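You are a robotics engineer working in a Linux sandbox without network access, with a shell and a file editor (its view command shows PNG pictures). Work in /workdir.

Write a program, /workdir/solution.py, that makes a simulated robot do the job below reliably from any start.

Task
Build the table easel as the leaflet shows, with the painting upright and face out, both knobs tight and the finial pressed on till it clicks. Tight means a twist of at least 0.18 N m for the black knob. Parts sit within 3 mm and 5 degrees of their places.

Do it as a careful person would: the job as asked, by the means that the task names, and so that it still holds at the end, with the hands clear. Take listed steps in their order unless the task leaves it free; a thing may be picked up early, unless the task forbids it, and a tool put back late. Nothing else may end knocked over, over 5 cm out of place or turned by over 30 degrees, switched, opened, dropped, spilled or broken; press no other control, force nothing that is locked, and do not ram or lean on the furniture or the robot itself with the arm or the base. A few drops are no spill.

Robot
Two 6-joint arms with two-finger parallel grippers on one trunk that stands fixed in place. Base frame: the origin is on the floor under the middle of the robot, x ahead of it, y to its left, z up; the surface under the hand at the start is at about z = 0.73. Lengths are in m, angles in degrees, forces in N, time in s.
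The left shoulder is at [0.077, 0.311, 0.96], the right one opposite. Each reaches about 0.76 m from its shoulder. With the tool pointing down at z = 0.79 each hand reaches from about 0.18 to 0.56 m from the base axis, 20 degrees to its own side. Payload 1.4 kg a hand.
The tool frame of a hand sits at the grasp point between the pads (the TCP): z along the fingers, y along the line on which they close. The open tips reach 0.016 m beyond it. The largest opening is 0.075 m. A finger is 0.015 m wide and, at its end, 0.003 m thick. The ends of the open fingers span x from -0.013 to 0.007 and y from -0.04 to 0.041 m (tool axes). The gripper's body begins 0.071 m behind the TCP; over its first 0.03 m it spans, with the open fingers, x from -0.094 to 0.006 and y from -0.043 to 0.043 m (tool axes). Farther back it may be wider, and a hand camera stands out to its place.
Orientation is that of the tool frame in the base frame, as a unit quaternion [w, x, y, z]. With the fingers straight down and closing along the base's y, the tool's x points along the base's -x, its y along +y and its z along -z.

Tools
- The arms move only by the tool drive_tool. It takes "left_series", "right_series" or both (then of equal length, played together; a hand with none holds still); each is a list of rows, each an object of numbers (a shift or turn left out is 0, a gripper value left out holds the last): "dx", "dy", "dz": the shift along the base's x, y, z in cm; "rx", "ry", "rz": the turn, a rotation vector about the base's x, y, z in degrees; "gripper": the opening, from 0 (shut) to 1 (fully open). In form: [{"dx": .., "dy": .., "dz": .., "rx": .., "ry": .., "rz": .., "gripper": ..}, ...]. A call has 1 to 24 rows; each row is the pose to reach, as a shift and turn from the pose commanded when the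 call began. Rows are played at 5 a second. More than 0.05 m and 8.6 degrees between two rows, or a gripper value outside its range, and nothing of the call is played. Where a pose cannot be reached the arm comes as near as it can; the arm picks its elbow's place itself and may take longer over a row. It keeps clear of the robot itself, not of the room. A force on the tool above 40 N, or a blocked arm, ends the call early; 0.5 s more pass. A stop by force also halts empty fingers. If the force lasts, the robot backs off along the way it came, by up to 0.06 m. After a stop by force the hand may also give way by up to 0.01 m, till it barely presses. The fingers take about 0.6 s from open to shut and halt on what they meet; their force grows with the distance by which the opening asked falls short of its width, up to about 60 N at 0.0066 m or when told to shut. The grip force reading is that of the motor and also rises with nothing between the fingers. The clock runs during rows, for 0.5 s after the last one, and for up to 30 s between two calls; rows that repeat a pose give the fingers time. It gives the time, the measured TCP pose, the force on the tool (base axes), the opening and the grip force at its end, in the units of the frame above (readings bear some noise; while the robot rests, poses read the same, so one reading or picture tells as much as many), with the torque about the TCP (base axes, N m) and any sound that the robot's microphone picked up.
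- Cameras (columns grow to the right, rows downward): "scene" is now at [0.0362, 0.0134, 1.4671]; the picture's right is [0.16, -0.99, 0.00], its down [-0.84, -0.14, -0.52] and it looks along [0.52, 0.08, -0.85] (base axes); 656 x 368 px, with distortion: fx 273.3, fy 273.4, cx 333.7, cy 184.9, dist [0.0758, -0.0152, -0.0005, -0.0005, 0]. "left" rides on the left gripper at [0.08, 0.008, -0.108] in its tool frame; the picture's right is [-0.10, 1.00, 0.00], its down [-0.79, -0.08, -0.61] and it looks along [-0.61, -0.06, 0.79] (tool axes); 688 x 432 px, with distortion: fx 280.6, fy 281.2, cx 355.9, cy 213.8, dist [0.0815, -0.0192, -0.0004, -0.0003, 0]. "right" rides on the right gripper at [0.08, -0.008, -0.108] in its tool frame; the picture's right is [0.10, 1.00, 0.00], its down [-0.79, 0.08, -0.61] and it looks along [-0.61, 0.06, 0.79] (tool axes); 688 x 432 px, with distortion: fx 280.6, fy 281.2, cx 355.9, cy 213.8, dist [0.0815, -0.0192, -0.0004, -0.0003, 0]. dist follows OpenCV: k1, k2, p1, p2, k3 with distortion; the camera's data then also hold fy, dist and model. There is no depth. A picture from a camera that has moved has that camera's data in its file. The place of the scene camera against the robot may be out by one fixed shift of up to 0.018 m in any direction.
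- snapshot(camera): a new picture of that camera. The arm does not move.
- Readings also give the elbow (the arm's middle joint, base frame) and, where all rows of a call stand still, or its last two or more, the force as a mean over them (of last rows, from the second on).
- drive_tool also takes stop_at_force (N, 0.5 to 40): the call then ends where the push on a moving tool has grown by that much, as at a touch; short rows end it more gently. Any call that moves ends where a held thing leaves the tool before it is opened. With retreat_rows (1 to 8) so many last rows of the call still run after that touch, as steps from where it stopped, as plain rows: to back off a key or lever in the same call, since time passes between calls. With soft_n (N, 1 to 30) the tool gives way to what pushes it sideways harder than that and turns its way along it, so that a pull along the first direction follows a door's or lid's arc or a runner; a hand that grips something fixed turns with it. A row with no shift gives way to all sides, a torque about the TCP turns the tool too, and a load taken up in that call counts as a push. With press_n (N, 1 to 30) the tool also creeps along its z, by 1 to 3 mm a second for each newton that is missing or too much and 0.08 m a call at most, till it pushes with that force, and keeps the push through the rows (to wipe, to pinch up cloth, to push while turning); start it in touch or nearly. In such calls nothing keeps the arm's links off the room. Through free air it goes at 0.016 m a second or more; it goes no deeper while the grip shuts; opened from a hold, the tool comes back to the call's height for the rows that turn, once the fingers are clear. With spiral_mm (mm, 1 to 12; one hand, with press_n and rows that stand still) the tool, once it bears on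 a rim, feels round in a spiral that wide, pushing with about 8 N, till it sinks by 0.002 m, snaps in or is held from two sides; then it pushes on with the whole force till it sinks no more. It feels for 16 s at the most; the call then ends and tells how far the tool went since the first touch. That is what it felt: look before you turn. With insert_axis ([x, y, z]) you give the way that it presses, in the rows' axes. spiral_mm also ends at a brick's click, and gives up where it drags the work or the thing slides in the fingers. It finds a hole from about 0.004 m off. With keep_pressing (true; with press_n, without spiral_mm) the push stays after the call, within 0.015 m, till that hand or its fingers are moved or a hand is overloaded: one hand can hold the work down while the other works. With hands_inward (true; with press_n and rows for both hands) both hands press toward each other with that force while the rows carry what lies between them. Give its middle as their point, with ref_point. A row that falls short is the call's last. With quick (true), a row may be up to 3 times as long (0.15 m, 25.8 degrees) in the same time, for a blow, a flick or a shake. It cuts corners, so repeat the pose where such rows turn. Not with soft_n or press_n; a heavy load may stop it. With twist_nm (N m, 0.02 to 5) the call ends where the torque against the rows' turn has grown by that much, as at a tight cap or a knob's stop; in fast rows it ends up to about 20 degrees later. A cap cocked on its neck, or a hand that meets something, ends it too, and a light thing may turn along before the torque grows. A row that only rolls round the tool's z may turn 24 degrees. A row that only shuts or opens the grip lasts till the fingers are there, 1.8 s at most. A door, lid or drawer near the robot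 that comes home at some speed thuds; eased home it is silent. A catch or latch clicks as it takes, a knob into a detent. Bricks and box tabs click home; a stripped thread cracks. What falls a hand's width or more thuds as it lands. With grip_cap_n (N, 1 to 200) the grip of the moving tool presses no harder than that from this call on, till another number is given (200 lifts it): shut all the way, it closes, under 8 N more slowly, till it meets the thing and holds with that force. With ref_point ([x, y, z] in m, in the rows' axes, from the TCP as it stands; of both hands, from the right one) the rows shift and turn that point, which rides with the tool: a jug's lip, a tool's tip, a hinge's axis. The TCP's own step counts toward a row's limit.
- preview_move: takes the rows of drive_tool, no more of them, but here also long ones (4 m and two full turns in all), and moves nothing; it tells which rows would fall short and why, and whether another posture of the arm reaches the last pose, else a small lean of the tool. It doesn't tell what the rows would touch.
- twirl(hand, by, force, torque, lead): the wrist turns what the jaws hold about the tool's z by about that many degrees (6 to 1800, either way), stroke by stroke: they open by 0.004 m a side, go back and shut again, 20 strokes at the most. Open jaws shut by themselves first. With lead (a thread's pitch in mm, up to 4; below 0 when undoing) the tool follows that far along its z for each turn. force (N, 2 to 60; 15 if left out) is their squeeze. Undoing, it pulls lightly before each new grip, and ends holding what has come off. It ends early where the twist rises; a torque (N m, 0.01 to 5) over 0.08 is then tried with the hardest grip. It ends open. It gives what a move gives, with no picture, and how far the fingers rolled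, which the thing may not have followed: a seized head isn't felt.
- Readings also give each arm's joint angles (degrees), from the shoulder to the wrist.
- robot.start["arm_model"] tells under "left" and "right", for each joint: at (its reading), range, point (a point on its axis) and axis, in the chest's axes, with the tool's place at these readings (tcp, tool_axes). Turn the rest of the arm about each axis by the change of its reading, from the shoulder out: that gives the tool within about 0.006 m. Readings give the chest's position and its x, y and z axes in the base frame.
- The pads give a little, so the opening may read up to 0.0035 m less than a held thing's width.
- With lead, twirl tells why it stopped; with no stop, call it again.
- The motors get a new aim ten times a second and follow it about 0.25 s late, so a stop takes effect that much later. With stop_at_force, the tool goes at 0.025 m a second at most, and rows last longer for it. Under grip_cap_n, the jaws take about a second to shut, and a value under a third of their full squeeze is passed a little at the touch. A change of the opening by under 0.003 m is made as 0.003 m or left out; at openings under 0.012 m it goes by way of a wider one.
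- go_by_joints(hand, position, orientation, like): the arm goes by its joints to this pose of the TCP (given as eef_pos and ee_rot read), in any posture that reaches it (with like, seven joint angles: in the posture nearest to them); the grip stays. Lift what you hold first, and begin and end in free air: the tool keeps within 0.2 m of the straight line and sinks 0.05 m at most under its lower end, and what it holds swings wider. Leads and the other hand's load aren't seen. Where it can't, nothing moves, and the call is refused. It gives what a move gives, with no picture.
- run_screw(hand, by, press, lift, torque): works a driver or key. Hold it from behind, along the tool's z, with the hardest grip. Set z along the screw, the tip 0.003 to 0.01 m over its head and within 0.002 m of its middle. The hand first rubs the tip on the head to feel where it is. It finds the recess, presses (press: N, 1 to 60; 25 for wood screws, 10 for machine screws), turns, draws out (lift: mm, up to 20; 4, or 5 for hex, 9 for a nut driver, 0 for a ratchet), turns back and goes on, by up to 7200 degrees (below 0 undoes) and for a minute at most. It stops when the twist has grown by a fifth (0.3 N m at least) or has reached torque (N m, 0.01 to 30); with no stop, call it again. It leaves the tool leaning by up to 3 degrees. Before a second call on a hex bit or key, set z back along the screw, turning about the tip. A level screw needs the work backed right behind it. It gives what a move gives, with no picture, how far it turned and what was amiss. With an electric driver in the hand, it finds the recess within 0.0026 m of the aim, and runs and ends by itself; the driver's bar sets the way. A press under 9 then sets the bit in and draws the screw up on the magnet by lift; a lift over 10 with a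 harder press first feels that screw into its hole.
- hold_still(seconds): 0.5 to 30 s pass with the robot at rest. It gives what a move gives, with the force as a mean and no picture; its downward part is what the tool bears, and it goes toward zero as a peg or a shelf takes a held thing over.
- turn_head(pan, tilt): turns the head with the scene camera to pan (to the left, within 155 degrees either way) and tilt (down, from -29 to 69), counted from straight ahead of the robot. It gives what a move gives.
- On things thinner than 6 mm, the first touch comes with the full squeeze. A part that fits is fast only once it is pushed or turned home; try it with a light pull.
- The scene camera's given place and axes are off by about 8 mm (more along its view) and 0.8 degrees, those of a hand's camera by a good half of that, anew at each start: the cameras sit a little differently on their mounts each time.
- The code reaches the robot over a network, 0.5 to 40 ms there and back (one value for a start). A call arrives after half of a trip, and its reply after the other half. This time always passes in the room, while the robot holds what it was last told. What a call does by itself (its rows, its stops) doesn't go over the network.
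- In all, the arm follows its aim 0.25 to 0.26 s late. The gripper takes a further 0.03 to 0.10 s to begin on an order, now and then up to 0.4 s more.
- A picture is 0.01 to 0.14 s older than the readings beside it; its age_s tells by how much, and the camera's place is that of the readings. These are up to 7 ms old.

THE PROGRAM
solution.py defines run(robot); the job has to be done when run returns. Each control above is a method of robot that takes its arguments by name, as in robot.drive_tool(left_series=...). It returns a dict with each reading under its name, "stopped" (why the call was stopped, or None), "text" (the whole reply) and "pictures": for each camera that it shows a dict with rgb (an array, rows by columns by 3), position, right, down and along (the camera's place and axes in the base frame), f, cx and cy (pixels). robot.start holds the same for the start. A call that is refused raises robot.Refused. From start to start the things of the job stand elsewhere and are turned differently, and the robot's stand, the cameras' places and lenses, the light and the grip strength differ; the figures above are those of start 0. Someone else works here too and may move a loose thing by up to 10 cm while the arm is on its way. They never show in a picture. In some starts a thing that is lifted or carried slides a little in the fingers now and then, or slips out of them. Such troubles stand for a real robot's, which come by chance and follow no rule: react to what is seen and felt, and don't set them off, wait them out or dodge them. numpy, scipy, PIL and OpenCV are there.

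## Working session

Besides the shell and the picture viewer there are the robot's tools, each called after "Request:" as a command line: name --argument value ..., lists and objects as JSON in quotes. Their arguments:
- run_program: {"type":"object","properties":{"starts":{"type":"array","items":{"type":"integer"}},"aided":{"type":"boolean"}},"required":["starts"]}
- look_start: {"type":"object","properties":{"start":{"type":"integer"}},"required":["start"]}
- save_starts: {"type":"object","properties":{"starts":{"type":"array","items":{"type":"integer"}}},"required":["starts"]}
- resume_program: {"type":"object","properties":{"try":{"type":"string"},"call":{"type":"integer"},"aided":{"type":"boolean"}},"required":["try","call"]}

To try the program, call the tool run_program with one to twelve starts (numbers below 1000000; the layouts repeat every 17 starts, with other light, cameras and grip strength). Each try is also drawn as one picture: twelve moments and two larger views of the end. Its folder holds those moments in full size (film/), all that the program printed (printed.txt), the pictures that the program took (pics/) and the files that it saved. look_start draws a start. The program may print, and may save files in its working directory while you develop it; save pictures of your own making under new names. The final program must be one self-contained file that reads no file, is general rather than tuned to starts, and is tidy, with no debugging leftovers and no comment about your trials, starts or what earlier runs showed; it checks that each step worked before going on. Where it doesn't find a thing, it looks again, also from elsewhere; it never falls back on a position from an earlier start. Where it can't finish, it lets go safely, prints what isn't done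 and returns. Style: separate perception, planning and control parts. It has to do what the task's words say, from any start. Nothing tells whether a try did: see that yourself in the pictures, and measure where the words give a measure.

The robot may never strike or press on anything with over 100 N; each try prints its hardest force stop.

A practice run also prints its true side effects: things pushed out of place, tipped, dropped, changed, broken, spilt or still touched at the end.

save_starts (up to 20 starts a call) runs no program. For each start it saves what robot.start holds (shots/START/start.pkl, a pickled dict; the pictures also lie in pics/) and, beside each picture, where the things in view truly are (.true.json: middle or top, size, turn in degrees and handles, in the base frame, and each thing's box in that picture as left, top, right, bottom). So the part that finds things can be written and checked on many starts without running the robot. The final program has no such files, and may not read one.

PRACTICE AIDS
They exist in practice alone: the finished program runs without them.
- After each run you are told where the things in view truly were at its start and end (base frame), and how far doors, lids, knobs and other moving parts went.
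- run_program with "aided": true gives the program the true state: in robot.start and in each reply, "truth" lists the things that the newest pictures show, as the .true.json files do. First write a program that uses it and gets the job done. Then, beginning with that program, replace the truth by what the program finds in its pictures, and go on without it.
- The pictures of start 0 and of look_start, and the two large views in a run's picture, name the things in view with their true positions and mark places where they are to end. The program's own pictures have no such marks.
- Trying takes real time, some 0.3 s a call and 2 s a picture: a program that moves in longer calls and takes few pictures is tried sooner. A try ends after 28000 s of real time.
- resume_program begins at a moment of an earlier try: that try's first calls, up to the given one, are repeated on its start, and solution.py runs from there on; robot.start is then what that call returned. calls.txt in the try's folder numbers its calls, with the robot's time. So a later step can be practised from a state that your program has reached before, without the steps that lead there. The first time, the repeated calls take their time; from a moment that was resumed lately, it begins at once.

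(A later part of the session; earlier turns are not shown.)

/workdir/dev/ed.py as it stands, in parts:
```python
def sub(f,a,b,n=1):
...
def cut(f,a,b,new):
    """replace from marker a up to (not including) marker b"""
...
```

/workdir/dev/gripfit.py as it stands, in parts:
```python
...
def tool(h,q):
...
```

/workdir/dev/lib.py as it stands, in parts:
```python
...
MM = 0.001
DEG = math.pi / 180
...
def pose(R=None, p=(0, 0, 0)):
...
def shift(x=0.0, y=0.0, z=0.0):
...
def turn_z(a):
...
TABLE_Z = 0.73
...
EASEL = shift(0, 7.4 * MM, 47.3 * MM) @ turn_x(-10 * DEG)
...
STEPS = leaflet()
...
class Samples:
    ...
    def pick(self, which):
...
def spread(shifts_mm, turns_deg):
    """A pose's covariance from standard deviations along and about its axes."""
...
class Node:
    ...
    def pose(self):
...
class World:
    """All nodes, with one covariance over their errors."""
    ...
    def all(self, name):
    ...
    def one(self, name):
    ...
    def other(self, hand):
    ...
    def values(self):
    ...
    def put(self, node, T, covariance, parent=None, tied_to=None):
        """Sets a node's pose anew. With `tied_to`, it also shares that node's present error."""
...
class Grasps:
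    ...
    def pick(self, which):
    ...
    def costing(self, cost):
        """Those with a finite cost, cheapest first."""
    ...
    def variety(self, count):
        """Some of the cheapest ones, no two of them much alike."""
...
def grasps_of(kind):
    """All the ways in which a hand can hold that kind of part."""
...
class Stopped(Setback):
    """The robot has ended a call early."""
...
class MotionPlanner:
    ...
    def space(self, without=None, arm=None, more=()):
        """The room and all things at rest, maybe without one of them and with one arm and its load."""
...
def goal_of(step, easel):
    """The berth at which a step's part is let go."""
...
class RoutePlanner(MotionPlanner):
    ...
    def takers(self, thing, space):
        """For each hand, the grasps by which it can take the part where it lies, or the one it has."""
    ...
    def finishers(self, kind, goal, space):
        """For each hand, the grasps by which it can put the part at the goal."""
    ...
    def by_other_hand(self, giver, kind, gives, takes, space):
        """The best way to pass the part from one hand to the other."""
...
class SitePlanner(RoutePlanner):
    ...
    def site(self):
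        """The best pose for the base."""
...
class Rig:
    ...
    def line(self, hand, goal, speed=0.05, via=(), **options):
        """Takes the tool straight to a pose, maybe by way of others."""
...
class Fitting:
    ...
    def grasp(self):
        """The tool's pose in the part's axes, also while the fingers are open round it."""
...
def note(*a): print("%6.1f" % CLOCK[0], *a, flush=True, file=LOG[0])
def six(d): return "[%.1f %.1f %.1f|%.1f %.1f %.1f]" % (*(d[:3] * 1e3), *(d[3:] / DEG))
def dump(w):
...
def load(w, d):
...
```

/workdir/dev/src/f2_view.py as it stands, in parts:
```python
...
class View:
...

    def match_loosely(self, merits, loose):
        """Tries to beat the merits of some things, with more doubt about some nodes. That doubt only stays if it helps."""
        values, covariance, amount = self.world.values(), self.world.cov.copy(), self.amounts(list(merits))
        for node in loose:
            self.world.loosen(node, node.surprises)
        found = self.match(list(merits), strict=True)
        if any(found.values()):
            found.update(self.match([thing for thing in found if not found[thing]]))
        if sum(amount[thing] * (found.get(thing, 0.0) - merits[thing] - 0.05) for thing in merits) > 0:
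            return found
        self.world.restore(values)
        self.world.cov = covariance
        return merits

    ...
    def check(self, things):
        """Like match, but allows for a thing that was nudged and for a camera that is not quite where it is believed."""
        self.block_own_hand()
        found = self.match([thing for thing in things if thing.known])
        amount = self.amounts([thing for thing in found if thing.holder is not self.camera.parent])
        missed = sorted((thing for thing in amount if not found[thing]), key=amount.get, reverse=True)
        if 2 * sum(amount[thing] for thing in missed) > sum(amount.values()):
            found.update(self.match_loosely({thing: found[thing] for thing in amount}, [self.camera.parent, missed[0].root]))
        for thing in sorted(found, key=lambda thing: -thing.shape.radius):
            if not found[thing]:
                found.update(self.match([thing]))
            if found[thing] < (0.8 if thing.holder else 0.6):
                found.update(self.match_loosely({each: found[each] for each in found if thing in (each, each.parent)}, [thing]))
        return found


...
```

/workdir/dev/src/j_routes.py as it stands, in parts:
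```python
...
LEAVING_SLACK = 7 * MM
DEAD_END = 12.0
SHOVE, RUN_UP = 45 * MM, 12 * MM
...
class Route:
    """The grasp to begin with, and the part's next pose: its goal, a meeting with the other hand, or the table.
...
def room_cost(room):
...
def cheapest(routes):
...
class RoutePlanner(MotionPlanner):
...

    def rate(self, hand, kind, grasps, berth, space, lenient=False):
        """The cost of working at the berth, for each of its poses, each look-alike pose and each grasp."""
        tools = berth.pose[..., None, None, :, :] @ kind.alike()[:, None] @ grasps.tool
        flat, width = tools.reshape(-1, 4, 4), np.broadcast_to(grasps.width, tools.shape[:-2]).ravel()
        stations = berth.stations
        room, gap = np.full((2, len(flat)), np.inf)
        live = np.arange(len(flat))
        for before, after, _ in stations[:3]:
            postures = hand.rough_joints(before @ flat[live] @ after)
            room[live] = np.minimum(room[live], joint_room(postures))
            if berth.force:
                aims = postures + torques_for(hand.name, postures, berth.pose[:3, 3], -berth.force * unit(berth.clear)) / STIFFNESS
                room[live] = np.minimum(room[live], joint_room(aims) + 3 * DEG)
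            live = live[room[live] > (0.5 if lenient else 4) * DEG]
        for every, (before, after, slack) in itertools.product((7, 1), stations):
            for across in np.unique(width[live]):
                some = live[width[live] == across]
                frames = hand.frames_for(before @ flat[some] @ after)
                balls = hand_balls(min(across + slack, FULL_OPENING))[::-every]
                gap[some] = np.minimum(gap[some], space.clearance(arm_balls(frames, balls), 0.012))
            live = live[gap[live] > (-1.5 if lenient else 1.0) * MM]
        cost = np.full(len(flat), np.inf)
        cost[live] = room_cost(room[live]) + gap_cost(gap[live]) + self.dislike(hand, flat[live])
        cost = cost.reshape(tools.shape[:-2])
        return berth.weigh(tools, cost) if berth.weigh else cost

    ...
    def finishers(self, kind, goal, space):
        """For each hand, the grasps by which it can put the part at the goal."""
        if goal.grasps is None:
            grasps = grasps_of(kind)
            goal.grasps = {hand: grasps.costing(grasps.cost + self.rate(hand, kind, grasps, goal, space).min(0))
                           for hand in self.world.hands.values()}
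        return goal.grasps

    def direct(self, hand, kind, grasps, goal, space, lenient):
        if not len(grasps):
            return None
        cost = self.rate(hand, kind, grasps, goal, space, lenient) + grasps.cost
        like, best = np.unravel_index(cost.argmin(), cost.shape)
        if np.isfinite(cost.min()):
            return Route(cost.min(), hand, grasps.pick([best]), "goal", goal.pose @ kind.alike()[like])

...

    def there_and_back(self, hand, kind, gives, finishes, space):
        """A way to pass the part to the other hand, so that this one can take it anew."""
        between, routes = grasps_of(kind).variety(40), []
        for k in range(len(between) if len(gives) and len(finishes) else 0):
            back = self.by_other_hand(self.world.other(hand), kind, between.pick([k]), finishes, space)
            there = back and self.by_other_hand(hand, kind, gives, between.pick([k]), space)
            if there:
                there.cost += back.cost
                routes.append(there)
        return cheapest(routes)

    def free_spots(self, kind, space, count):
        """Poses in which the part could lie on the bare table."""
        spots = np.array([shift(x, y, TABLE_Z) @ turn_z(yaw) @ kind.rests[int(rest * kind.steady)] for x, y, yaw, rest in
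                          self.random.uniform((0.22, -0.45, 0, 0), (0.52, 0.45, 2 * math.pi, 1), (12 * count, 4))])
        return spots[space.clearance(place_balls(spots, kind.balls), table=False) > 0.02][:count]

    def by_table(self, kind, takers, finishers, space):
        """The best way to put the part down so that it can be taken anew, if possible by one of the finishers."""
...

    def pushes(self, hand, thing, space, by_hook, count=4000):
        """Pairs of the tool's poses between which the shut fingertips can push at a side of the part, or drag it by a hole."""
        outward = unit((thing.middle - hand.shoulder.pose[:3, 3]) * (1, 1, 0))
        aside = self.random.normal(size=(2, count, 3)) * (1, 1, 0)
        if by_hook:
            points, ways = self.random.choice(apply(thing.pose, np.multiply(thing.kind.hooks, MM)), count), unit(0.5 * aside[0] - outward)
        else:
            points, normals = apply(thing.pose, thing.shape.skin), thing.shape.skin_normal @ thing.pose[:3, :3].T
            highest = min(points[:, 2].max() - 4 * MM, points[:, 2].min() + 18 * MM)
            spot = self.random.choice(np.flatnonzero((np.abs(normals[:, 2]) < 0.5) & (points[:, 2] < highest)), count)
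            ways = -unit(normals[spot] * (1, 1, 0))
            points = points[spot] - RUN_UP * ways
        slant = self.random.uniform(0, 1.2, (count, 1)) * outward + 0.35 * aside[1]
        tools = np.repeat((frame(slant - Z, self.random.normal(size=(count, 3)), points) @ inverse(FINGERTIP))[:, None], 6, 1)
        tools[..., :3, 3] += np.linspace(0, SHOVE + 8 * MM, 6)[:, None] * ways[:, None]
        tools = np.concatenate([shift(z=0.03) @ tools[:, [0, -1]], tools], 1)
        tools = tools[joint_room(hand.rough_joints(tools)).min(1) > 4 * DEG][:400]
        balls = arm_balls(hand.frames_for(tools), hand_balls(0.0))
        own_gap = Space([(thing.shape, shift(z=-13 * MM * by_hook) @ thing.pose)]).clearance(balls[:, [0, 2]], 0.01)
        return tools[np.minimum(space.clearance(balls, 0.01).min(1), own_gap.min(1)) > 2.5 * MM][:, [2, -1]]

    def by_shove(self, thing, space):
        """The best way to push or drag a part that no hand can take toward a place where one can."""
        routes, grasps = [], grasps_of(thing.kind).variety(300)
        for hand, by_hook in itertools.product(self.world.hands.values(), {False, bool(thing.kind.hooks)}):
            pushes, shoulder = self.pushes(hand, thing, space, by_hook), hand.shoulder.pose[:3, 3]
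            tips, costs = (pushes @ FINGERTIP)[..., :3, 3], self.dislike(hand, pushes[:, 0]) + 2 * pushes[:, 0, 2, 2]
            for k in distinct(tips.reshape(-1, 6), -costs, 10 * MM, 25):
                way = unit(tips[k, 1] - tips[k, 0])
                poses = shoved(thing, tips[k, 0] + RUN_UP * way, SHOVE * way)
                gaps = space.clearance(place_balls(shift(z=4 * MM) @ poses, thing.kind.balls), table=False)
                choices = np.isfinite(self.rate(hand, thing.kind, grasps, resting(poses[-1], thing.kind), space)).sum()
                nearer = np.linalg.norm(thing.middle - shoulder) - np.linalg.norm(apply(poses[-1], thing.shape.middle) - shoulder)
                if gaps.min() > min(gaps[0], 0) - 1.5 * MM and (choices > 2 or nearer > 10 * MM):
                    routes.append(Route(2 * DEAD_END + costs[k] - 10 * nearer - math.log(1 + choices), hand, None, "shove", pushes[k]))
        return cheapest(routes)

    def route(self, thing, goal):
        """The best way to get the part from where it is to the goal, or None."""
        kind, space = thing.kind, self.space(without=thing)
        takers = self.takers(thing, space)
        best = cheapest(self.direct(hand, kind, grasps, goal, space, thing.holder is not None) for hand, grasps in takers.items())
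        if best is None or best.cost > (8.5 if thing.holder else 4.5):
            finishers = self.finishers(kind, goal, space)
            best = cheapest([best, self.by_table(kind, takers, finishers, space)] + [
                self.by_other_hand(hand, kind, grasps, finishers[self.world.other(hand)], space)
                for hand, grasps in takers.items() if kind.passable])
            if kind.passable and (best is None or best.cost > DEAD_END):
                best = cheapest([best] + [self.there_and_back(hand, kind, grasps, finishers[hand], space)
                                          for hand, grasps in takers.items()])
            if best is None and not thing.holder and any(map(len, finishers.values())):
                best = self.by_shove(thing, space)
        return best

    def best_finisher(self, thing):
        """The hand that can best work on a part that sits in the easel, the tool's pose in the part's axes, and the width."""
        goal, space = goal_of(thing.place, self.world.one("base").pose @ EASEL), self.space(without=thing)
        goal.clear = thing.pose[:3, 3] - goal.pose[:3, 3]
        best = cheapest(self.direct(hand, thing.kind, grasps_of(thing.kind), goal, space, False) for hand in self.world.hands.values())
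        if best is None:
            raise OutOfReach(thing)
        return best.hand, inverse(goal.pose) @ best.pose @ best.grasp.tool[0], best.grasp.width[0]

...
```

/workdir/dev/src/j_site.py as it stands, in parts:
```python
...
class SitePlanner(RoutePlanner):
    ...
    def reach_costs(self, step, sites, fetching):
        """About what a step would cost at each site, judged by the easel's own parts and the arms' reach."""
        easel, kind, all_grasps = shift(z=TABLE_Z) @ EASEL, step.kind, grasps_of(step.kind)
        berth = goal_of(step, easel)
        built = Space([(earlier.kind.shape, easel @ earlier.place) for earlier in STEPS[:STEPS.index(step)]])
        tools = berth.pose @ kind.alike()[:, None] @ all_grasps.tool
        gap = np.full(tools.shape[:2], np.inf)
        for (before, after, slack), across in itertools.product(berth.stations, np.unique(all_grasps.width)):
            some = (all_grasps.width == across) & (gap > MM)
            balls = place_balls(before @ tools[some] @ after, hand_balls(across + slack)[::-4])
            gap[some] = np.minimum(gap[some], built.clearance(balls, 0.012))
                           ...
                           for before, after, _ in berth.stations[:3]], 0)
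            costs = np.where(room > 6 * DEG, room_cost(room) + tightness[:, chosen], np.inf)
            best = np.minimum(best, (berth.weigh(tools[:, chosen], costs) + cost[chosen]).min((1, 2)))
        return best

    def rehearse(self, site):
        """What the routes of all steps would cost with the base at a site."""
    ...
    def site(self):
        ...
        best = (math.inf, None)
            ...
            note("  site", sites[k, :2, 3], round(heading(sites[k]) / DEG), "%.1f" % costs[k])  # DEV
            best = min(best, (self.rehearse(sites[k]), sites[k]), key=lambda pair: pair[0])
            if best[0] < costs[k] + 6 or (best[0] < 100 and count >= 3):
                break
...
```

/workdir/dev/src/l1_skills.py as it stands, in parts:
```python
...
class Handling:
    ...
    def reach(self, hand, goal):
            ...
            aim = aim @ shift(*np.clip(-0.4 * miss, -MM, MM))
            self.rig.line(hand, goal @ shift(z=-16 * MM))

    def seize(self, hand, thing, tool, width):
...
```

```bash
cd /workdir/dev; cat site3.py; cat > tb1.py <<'EOF'
from lk import *
import lib
lib.note=lambda *a:None
w=load(World(),pickle.load(open(sorted(glob.glob('/workdir/runs/032_start28/cp*.pkl'))[0],'rb'))['world'])
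P=SitePlanner(w);site=shift(0.38,0.03,TABLE_Z)@turn_z(math.pi);b=w.one('base');b.local=site
for e in STEPS[1:6]:
    t=next(t for t in w.all(e.kind.name) if not t.place);w.put(t,b.pose@EASEL@e.place,spread(.3,.2),b,b);t.place=e
t=w.one('ledge');goal=goal_of(STEPS[6],site@EASEL);sp=P.space(without=t);T=P.takers(t,sp);F=P.finishers(t.kind,goal,sp);l,r=w.hands.values()
print({h.name:(len(T[h]),len(F[h])) for h in T})
G=grasps_of(t.kind);print(len(G))
B=G.costing(0.2*G.cost+np.random.default_rng(0).random(len(G))).variety(150);t0=time.time();n=0
for k in range(len(B)):
    back=P.by_other_hand(r,t.kind,B.pick([k]),F[l],sp)
    there=back and P.by_other_hand(l,t.kind,T[l],B.pick([k]),sp);n+=bool(back)
    if there: print(k,(B.tool[k,:3,3]/MM).round(),B.tool[k,:3,2].round(1),B.tool[k,:3,1].round(),'%.1f %.1f'%(there.cost,back.cost))
print(n,time.time()-t0)
EOF
python tb1.py
```

```text
from tools import *
import sys,lib
for s in map(int,sys.argv[1:]):
    w=truth_world(s);P=SitePlanner(w);t0=time.time();L=[];lib.note=lambda *a:L.append(a);miss=[]
    for t in w.things:
        if not t.known: miss.append(t.kind.name);w.put(t,shift(.45,w.one('board').pose[1,3]-0.03*len(miss),TABLE_Z+.006)@t.kind.rests[0],spread(1,1))
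    n=len(P.free_sites());S=P.site();L.clear();c=P.rehearse(S);b=w.one('base').pose
    print(s,'base',b[:2,3],round(heading(b)/DEG),'n',n,miss,'site',S[:2,3],round(heading(S)/DEG),'%.0f %.0fs'%(c,time.time()-t0),'\n     ',' '.join(a[1].split()[-1][:4]+':'+a[2]+a[3][0]+{'goal':'','other hand':'H','table':'T','shove':'S'}[a[4]] if len(a)>2 else str(a[1]) for a in L),flush=True)
{'left': (73, 44), 'right': (0, 0)}
4034
38 8.0673189163208
```

```bash
cd /workdir/dev; cat > e1.py <<'EOF'
from ed import *
sub('j_routes.py',"DEAD_END = 12.0","DEAD_END, TIGHT_FIT = 18.0, 10.0")
sub('j_routes.py','''    def rate(self, hand, kind, grasps, berth, space, lenient=False):
        """The cost of working at the berth, for each of its poses, each look-alike pose and each grasp."""''','''    def rate(self, hand, kind, grasps, berth, space, tight=np.inf):
        """The cost of working at the berth, for each of its poses, each look-alike pose and each grasp. With no margin, add `tight`."""''')
sub('j_routes.py',"(0.5 if lenient else 4) * DEG","(0.5 if tight < np.inf else 4) * DEG")
sub('j_routes.py',"(-1.5 if lenient else 1.0) * MM","(-1.5 if tight < np.inf else 1.0) * MM")
sub('j_routes.py',"        cost = cost.reshape(tools.shape[:-2])\n","        cost = np.where((room > 4 * DEG) & (gap > MM), cost, cost + tight).reshape(tools.shape[:-2])\n")
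sub('j_routes.py',"self.rate(hand, kind, grasps, goal, space).min(0))\n                           for hand","self.rate(hand, kind, grasps, goal, space, TIGHT_FIT).min(0))\n                           for hand")
sub('j_routes.py',"goal, space, lenient):","goal, space, tight):")
sub('j_routes.py',"goal, space, lenient) + grasps.cost","goal, space, tight) + grasps.cost")
sub('j_routes.py',"grasps_of(thing.kind), goal, space, False)","grasps_of(thing.kind), goal, space, np.inf)")
cut('j_routes.py',"    def there_and_back(","    def free_spots(",'''    def passers(self, hand, kind, finishes, space):
        """The grasps from which a hand can pass the part on to some grasps of the other one."""
        grasps = grasps_of(kind).variety(70)
        routes = [self.by_other_hand(hand, kind, grasps.pick([k]), finishes, space) for k in range(len(grasps))]
        return grasps.costing(np.array([route.cost if route else np.inf for route in routes]))

''')
cut('j_routes.py',"    def route(self, thing, goal):","    def best_finisher(",'''    def indirect(self, kind, takers, onward, space):
        """The best way from some grasps to some others, both given for each hand."""
        return cheapest([self.by_table(kind, takers, onward, space)] + [
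            self.by_other_hand(hand, kind, grasps, onward[self.world.other(hand)], space) for hand, grasps in takers.items() if kind.passable])

    def route(self, thing, goal):
        """The best way to get the part from where it is to the goal, or None."""
        kind, space = thing.kind, self.space(without=thing)
        takers = self.takers(thing, space)
        if not any(map(len, takers.values())):
            return self.by_shove(thing, space)
        best = cheapest(self.direct(hand, kind, grasps, goal, space, 0 if thing.holder else TIGHT_FIT) for hand, grasps in takers.items())
        if best is None or best.cost > (8.5 if thing.holder else 4.5):
            finishers = self.finishers(kind, goal, space)
            best = cheapest([best, self.indirect(kind, takers, finishers, space)])
            if kind.passable and (best is None or best.cost > TIGHT_FIT + 2):
                passers = {hand: self.passers(hand, kind, finishers[self.world.other(hand)], space) for hand in takers}
                best = cheapest([best, self.indirect(kind, takers, passers, space)])
        return best

''')
sub('j_routes.py',"by_hook, count=4000","by_hook, count=24000")
sub('j_routes.py',"slant = self.random.uniform(0, 1.2, (count, 1))","slant = self.random.uniform(0, 1.6, (count, 1))")
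sub('j_routes.py',"Route(2 * DEAD_END + costs[k]","Route(DEAD_END + costs[k]")
sub('j_site.py',"costs = np.where(room > 6 * DEG, room_cost(room) + tightness[:, chosen], np.inf)","costs = np.where(room > 6 * DEG, room_cost(room) + tightness[:, chosen], np.inf)\n            costs += 25 * np.exp(-np.maximum(room, 0) / (5 * DEG)) * (kind.name != \"knob\")")
sub('j_site.py',"""            best = min(best, (self.rehearse(sites[k]), sites[k]), key=lambda pair: pair[0])
            if best[0] < costs[k] + 6 or (best[0] < 100 and count >= 3):""","""            best = min(best, (costs[k] + self.rehearse(sites[k]) / 2, sites[k]), key=lambda pair: pair[0])
            if best[0] < 1.5 * costs[k] + 3 or (best[0] < costs[k] + 50 and count >= 3):""")
# a blocked reach, weak matches after a jump
sub('l1_skills.py',"""            self.rig.line(hand, goal @ shift(z=-16 * MM))
""","""            self.rig.line(hand, goal @ shift(z=min(miss[2], 0) - 16 * MM))
            if miss[2] < -6 * MM:
                raise Stopped(f"the {hand.name} hand has met something")
""")
sub('f2_view.py',"""            if found[thing] < (0.8 if thing.holder else 0.6):
                found.update(self.match_loosely({each: found[each] for each in found if thing in (each, each.parent)}, [thing]))""","""            if found[thing] < (0.8 if thing.holder else 0.6):
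                group = {each: found[each] for each in found if thing in (each, each.parent)}
                found.update(self.match_loosely(group, [thing], 0.0 if thing.parent or thing.kind.lies_flat else 0.65))""")
sub('f2_view.py',"def match_loosely(self, merits, loose):","def match_loosely(self, merits, loose, least=0.0):")
sub('f2_view.py',"- merits[thing] - 0.05)","- max(merits[thing], least) - 0.05)")
EOF
python e1.py; python build.py; python rt1.py 032_start37 376 | tail -4; (python site3.py 0 1 2 3 4 5 6 7 8 > /tmp/s1.txt 2>&1 &) ; (python site3.py 9 10 11 12 13 14 15 16 > /tmp/s2.txt 2>&1 &); awk '$1>834 && $1<847' ../runs/032_start28/log.txt | grep -v TRUE | cut -c1-170; awk '$1>1222 && $1<1345' ../runs/032_start28/log.txt | grep -v TRUE | cut -c1-200
```

```text
3873 lines
takers {'left': 0, 'right': 0} finishers {'left': 8, 'right': 0}
left [0, 0]
right [0, 0]
None
 834.6   look right #420 9 bad: [] [('painting', 0.86, '[1.0 -0.8 -0.2|-0.0 -0.1 0.1]'), ('ledge', 0.92, '[0.6 -0.5 0.8|0.9 0.2 0.2]')]
 834.6   seen height -0.1 off [[0.7, 1.8, 0.1], [0.7, 1.2, 0.1]] rot [-13.3   0.1  -0.2] sd 0.46 F [-0.7, -1.4, -5.2] base [437.  27.] 168
 834.6 LOOK AT painting [ 0.74  3.69 -0.43]
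 840.0   look left #422 8 bad: [] [('painting', 0.79, '[0.4 -0.6 -0.7|-0.0 -0.0 0.0]')]
 842.2   look left #424 8 bad: [] [('painting', 0.75, '[-0.1 -0.7 -0.2|-0.0 -0.1 0.2]')]
 846.7 SETBACK the left arm did not get where it was sent
 846.7 STEP painting
 846.7   head #428 17.0 [0.87]
 846.7   outlook 6.42 -> 1.74
 846.7   outlook 6.42 -> 1.45
1222.4 CHECKPOINT 647 right peg
1222.4 STEP left knob
1222.4   head #648 13.0 [0.84]
1227.0   look right #650 3 bad: [] [('knob', 0.96, '[-0.2 -0.6 -0.2|-0.1 -0.1 -0.1]')]
1227.0   examine knob 8.7
1227.0   leads knob [2.9]
1231.9   look right #652 5 bad: [] [('knob', 0.76, '[0.4 -0.5 0.5|1.1 -2.8 -0.1]')]
1231.9   examine knob 9.0
1231.9   leads knob [1.7]
1231.9  route knob 3.4 right goal [-7.  4. 18.] [ 0.53 -0.3  -0.79] [ 0.5   0.87 -0.  ] [0.492, -0.031, 0.984]
1241.1   look right #655 4 bad: [] [('knob', 0.85, '[-0.0 -0.1 -0.7|2.0 -2.1 -1.4]')]
1243.0   look right #657 4 bad: [] [('knob', 0.84, '[0.0 0.1 0.1|0.2 -0.6 1.4]')]
1246.7   reach [0.3 -0.2 0.5|-0.0 0.0 0.1]
1247.6   grip 0.0271 0.028 52.2
1249.8   look right #662 4 bad: [] [('knob', 0.9, '[0.0 0.1 -0.2|-0.2 -0.7 0.0]')]
1249.8  route knob 2.0 right goal [-7.  4. 18.] [ 0.52 -0.3  -0.8 ] [ 0.5   0.87 -0.  ] [0.492, -0.031, 0.984]
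1249.8 CHECKPOINT 662 holding left knob
1259.0   move to 20.0: height 20.6 off [[0.0, -0.9, 0.0]] rot [-0.1 -0.1 -0. ] sd 1.39 F [15.4, 1.8, 5.9] base [437.  27.] 168
1259.0   look right #666 10 bad: [] [('knob', 0.88, '[0.0 -0.0 -0.0|0.0 0.0 -0.0]'), ('upright', 0.89, '[-0.3 0.4 0.5|-0.0 0.1 0.1]')]
1259.0   seen height 20.0 off [[-0.0, -1.4, 0.0]] rot [-0.  -0.1 -0.1] sd 0.96 F [15.4, 1.8, 5.9] base [437.  27.] 168
1259.0   outlook 0.96 -> 0.54
1263.8   look left #668 11 bad: [] [('knob', 0.85, '[-0.2 -0.7 0.2|-0.4 -0.1 0.1]'), ('upright', 0.77, '[-0.4 -0.2 0.5|-0.0 -0.0 0.1]')]
1263.8   seen height 20.0 off [[0.1, -2.1, 0.0]] rot [-0.5 -0.2 -0.1] sd 0.38 F [15.2, 1.6, 6.1] base [437.  27.] 168
1265.8   move to 14.0: height 14.3 off [[-0.2, 0.8, -0.0]] rot [ 0.1  0.  -0. ] sd 0.55 F [15.2, 2.8, 5.6] base [437.  27.] 168
1267.7   move to 4.0: height 7.7 off [[0.2, 0.9, -0.0]] rot [-0.2  0.3 -0.1] sd 0.68 F [15.3, 2.6, 6.1] base [437.  27.] 168
1267.7   look right #671 10 bad: [] [('knob', 0.81, '[0.1 -0.1 -0.0|0.1 -0.0 0.0]'), ('upright', 0.88, '[0.3 -1.0 -0.5|-0.0 -0.1 0.4]')]
1267.7   look left #672 11 bad: [] [('knob', 0.84, '[0.1 0.3 -0.4|-0.1 -0.1 0.0]'), ('upright', 0.83, '[0.4 -0.0 -0.6|0.0 -0.1 0.0]')]
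1267.7   seen height 8.3 off [[0.5, 2.1, -0.0]] rot [-0.1  0.4 -0.6] sd 0.32 F [15.3, 2.6, 6.1] base [438.  27.] 168
1274.2   stroke -120 [3.8 -1.5 3.5|-0.5 -1.1 0.3] T 0.13 0.0271
1274.2   look left #675 11 bad: [] [('knob', 0.91, '[-0.4 -0.1 1.1|-0.1 0.1 -0.1]'), ('upright', 0.83, '[0.1 1.0 0.7|0.1 0.1 -0.3]')]
1274.2   seen height 8.5 off [[-3.5, -2.9, 0.0]] rot [  -1.4   -0.6 -119.5] sd 0.70 F [-9.8, -10.3, -5.8] base [437.  26.] 168
1274.2   outlook 0.70 -> 0.51
1279.7   look left #677 7 bad: [] [('knob', 0.8, '[-0.2 0.1 0.2|0.7 0.1 -0.0]'), ('upright', 0.75, '[-0.1 -0.0 0.2|-0.0 0.1 -0.0]')]
1279.7   seen height 8.4 off [[-2.9, -1.9, 0.0]] rot [  -0.6   -1.  -119.6] sd 0.40 F [-10.1, -8.7, -3.3] base [437.  26.] 168
1284.5   stroke 120 [32.3 1.3 1.0|1.1 -10.3 -5.1] T -1.02 0.0271
1287.5   move to 20.0: height 15.2 off [[0.7, 3.0, -0.0]] rot [ 0.4 -1.2 -0.5] sd 1.00 F [-11.9, -1.3, -4.9] base [437.  26.] 168
1289.0   move to 14.0: height 13.9 off [[0.0, 0.3, -0.0]] rot [0.  0.2 0.2] sd 1.00 F [15.3, 3.3, 5.3] base [437.  26.] 168
1291.0   move to 4.0: height 3.3 off [[1.1, 1.0, -0.0]] rot [ 0.1 -0.2 -0.1] sd 1.01 F [9.0, 1.1, 2.0] base [437.  26.] 168
1291.0   look right #682 10 bad: ['rail', 'mast', 'holder', 'upright', 'painting', 'upright', 'collar', 'collar'] [('knob', 0.95, '[0.0 0.1 -0.4|8.4 1.5 -0.0]'), ('upright', 0.0, '[0.2 -0.7 0.3|-0.1 -
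1291.0   look left #683 7 bad: ['painting', 'upright', 'rail', 'board', 'holder', 'collar'] [('knob', 0.78, '[-0.1 1.0 0.7|0.5 -0.3 -0.3]'), ('upright', 0.0, '[-0.0 -0.0 0.1|0.0 0.0 -0.0]')]
1291.0   seen height 3.3 off [[0.7, 2.5, -0.0]] rot [ 9.2  1.1 -0.5] sd 1.30 F [9.0, 1.1, 2.0] base [437.  26.] 168
1291.0   outlook 1.30 -> 0.95
1298.0   look left #685 10 bad: ['painting', 'ledge', 'holder', 'rail', 'base', 'mast', 'upright', 'upright', 'collar'] [('knob', 0.89, '[1.0 0.0 -1.9|-4.4 -4.4 0.1]'), ('upright', 0.0, '[0.3 0.4 -0.1
1298.0   seen height 1.6 off [[1.5, 2.3, -0.0]] rot [ 4.7 -3.3 -0.7] sd 1.58 F [9.0, 1.9, 1.1] base [437.  26.] 168
1298.0   outlook 1.58 -> 0.95
1307.1   look left #688 8 bad: ['rail', 'holder', 'mast', 'upright', 'collar', 'painting', 'collar'] [('knob', 0.69, '[0.6 -2.0 1.0|1.6 2.4 -0.0]'), ('upright', 0.0, '[-0.1 0.0 0.2|0.0 0.0 -0.0]')]
1307.1   seen height 2.2 off [[2.0, 0.3, -0.0]] rot [ 6.4 -0.9 -0.6] sd 2.66 F [9.0, 0.6, 1.6] base [437.  26.] 168
1307.1   outlook 2.65 -> 0.98
1313.1   look left #690 12 bad: ['holder', 'rail', 'mast', 'painting', 'ledge', 'base', 'collar', 'upright', 'upright', 'board'] [('knob', 0.87, '[-0.1 2.0 0.4|0.1 0.5 0.3]'), ('upright', 0.0, '[0.1 0
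1313.1   seen height 2.8 off [[1.9, 2.3, -0.0]] rot [ 6.5 -0.4 -0.2] sd 1.08 F [9.1, 0.3, 1.4] base [437.  26.] 168
1321.5   stroke -120 [-0.8 1.9 -3.5|0.7 0.5 0.3] T 0.12 0.0271
1321.5   look left #693 12 bad: ['holder', 'rail', 'mast', 'painting', 'ledge', 'base', 'collar', 'upright', 'upright', 'board'] [('knob', 0.82, '[-0.6 -0.0 0.8|0.1 0.5 -0.1]'), ('upright', 0.0, '[-0.
1321.5   seen height 1.8 off [[2.2, 0.2, -0.0]] rot [   1.5   -0.8 -119.7] sd 1.38 F [-10.3, -10.8, -6.7] base [437.  26.] 168
1321.5   outlook 1.38 -> 0.92
1329.5   look left #695 10 bad: ['painting', 'rail', 'mast', 'holder', 'upright', 'upright', 'board', 'collar', 'collar'] [('knob', 0.87, '[-0.7 1.0 -0.6|6.2 2.3 1.0]'), ('upright', 0.0, '[0.1 0.1 0.1
1329.5   seen height 1.0 off [[3.7, 0.9, -0.0]] rot [   7.7   -5.7 -118.7] sd 1.48 F [-9.7, -10.8, -6.6] base [437.  26.] 168
1329.5   outlook 1.48 -> 0.96
1338.2   look left #698 8 bad: ['holder', 'painting', 'mast', 'rail', 'ledge', 'base', 'upright'] [('knob', 0.78, '[0.8 0.0 0.4|-0.4 0.4 0.9]'), ('upright', 0.0, '[-0.4 -0.3 0.3|0.0 0.0 0.0]')]
1338.2   seen height 1.1 off [[3.5, 0.5, -0.0]] rot [   7.8   -5.2 -117.9] sd 1.18 F [-9.4, -10.9, -7.0] base [437.  26.] 168
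1338.2   outlook 1.18 -> 0.85
```

```bash
cd /workdir/dev; ls -la src; wc -l src/*.py; cat /tmp/s1.txt /tmp/s2.txt | cut -c1-260; ps aux | grep python | head
```

```text
total 236
drwxr-xr-x 2 agent agent  4096 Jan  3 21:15 .
drwxr-xr-x 5 agent agent  4096 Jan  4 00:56 ..
-rw-r--r-- 1 agent agent  3045 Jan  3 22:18 a_geometry.py
-rw-r--r-- 1 agent agent  8309 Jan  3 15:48 b_shapes.py
-rw-r--r-- 1 agent agent  9655 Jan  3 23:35 c1_parts.py
-rw-r--r-- 1 agent agent  8165 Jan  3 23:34 c2_robot.py
-rw-r--r-- 1 agent agent  2041 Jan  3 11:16 c3_steps.py
-rw-r--r-- 1 agent agent 12981 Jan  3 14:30 d_edges.py
-rw-r--r-- 1 agent agent  2535 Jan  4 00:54 e_colours.py
-rw-r--r-- 1 agent agent 11400 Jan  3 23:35 f1_world.py
-rw-r--r-- 1 agent agent 18216 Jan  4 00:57 f2_view.py
-rw-r--r-- 1 agent agent 22027 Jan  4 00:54 g_finder.py
-rw-r--r-- 1 agent agent  4225 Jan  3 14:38 h_space.py
-rw-r--r-- 1 agent agent 11789 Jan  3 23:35 i_motion.py
-rw-r--r-- 1 agent agent 20148 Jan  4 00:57 j_routes.py
-rw-r--r-- 1 agent agent  5322 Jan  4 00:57 j_site.py
-rw-r--r-- 1 agent agent  8459 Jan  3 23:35 k_rig.py
-rw-r--r-- 1 agent agent 11245 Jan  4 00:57 l1_skills.py
-rw-r--r-- 1 agent agent  5966 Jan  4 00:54 l2_scouting.py
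-rw-r--r-- 1 agent agent 24361 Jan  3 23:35 m_fitting.py
-rw-r--r-- 1 agent agent  7573 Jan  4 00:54 n_job.py
   131 src/a_geometry.py
   176 src/b_shapes.py
   189 src/c1_parts.py
   174 src/c2_robot.py
    46 src/c3_steps.py
   252 src/d_edges.py
    41 src/e_colours.py
   266 src/f1_world.py
   332 src/f2_view.py
   377 src/g_finder.py
    87 src/h_space.py
   211 src/i_motion.py
   337 src/j_routes.py
    87 src/j_site.py
   159 src/k_rig.py
   203 src/l1_skills.py
   119 src/l2_scouting.py
   506 src/m_fitting.py
   156 src/n_job.py
  3849 total
agent     4084  0.0  0.0   4320  2592 ?        S    00:57   0:00 grep python
```

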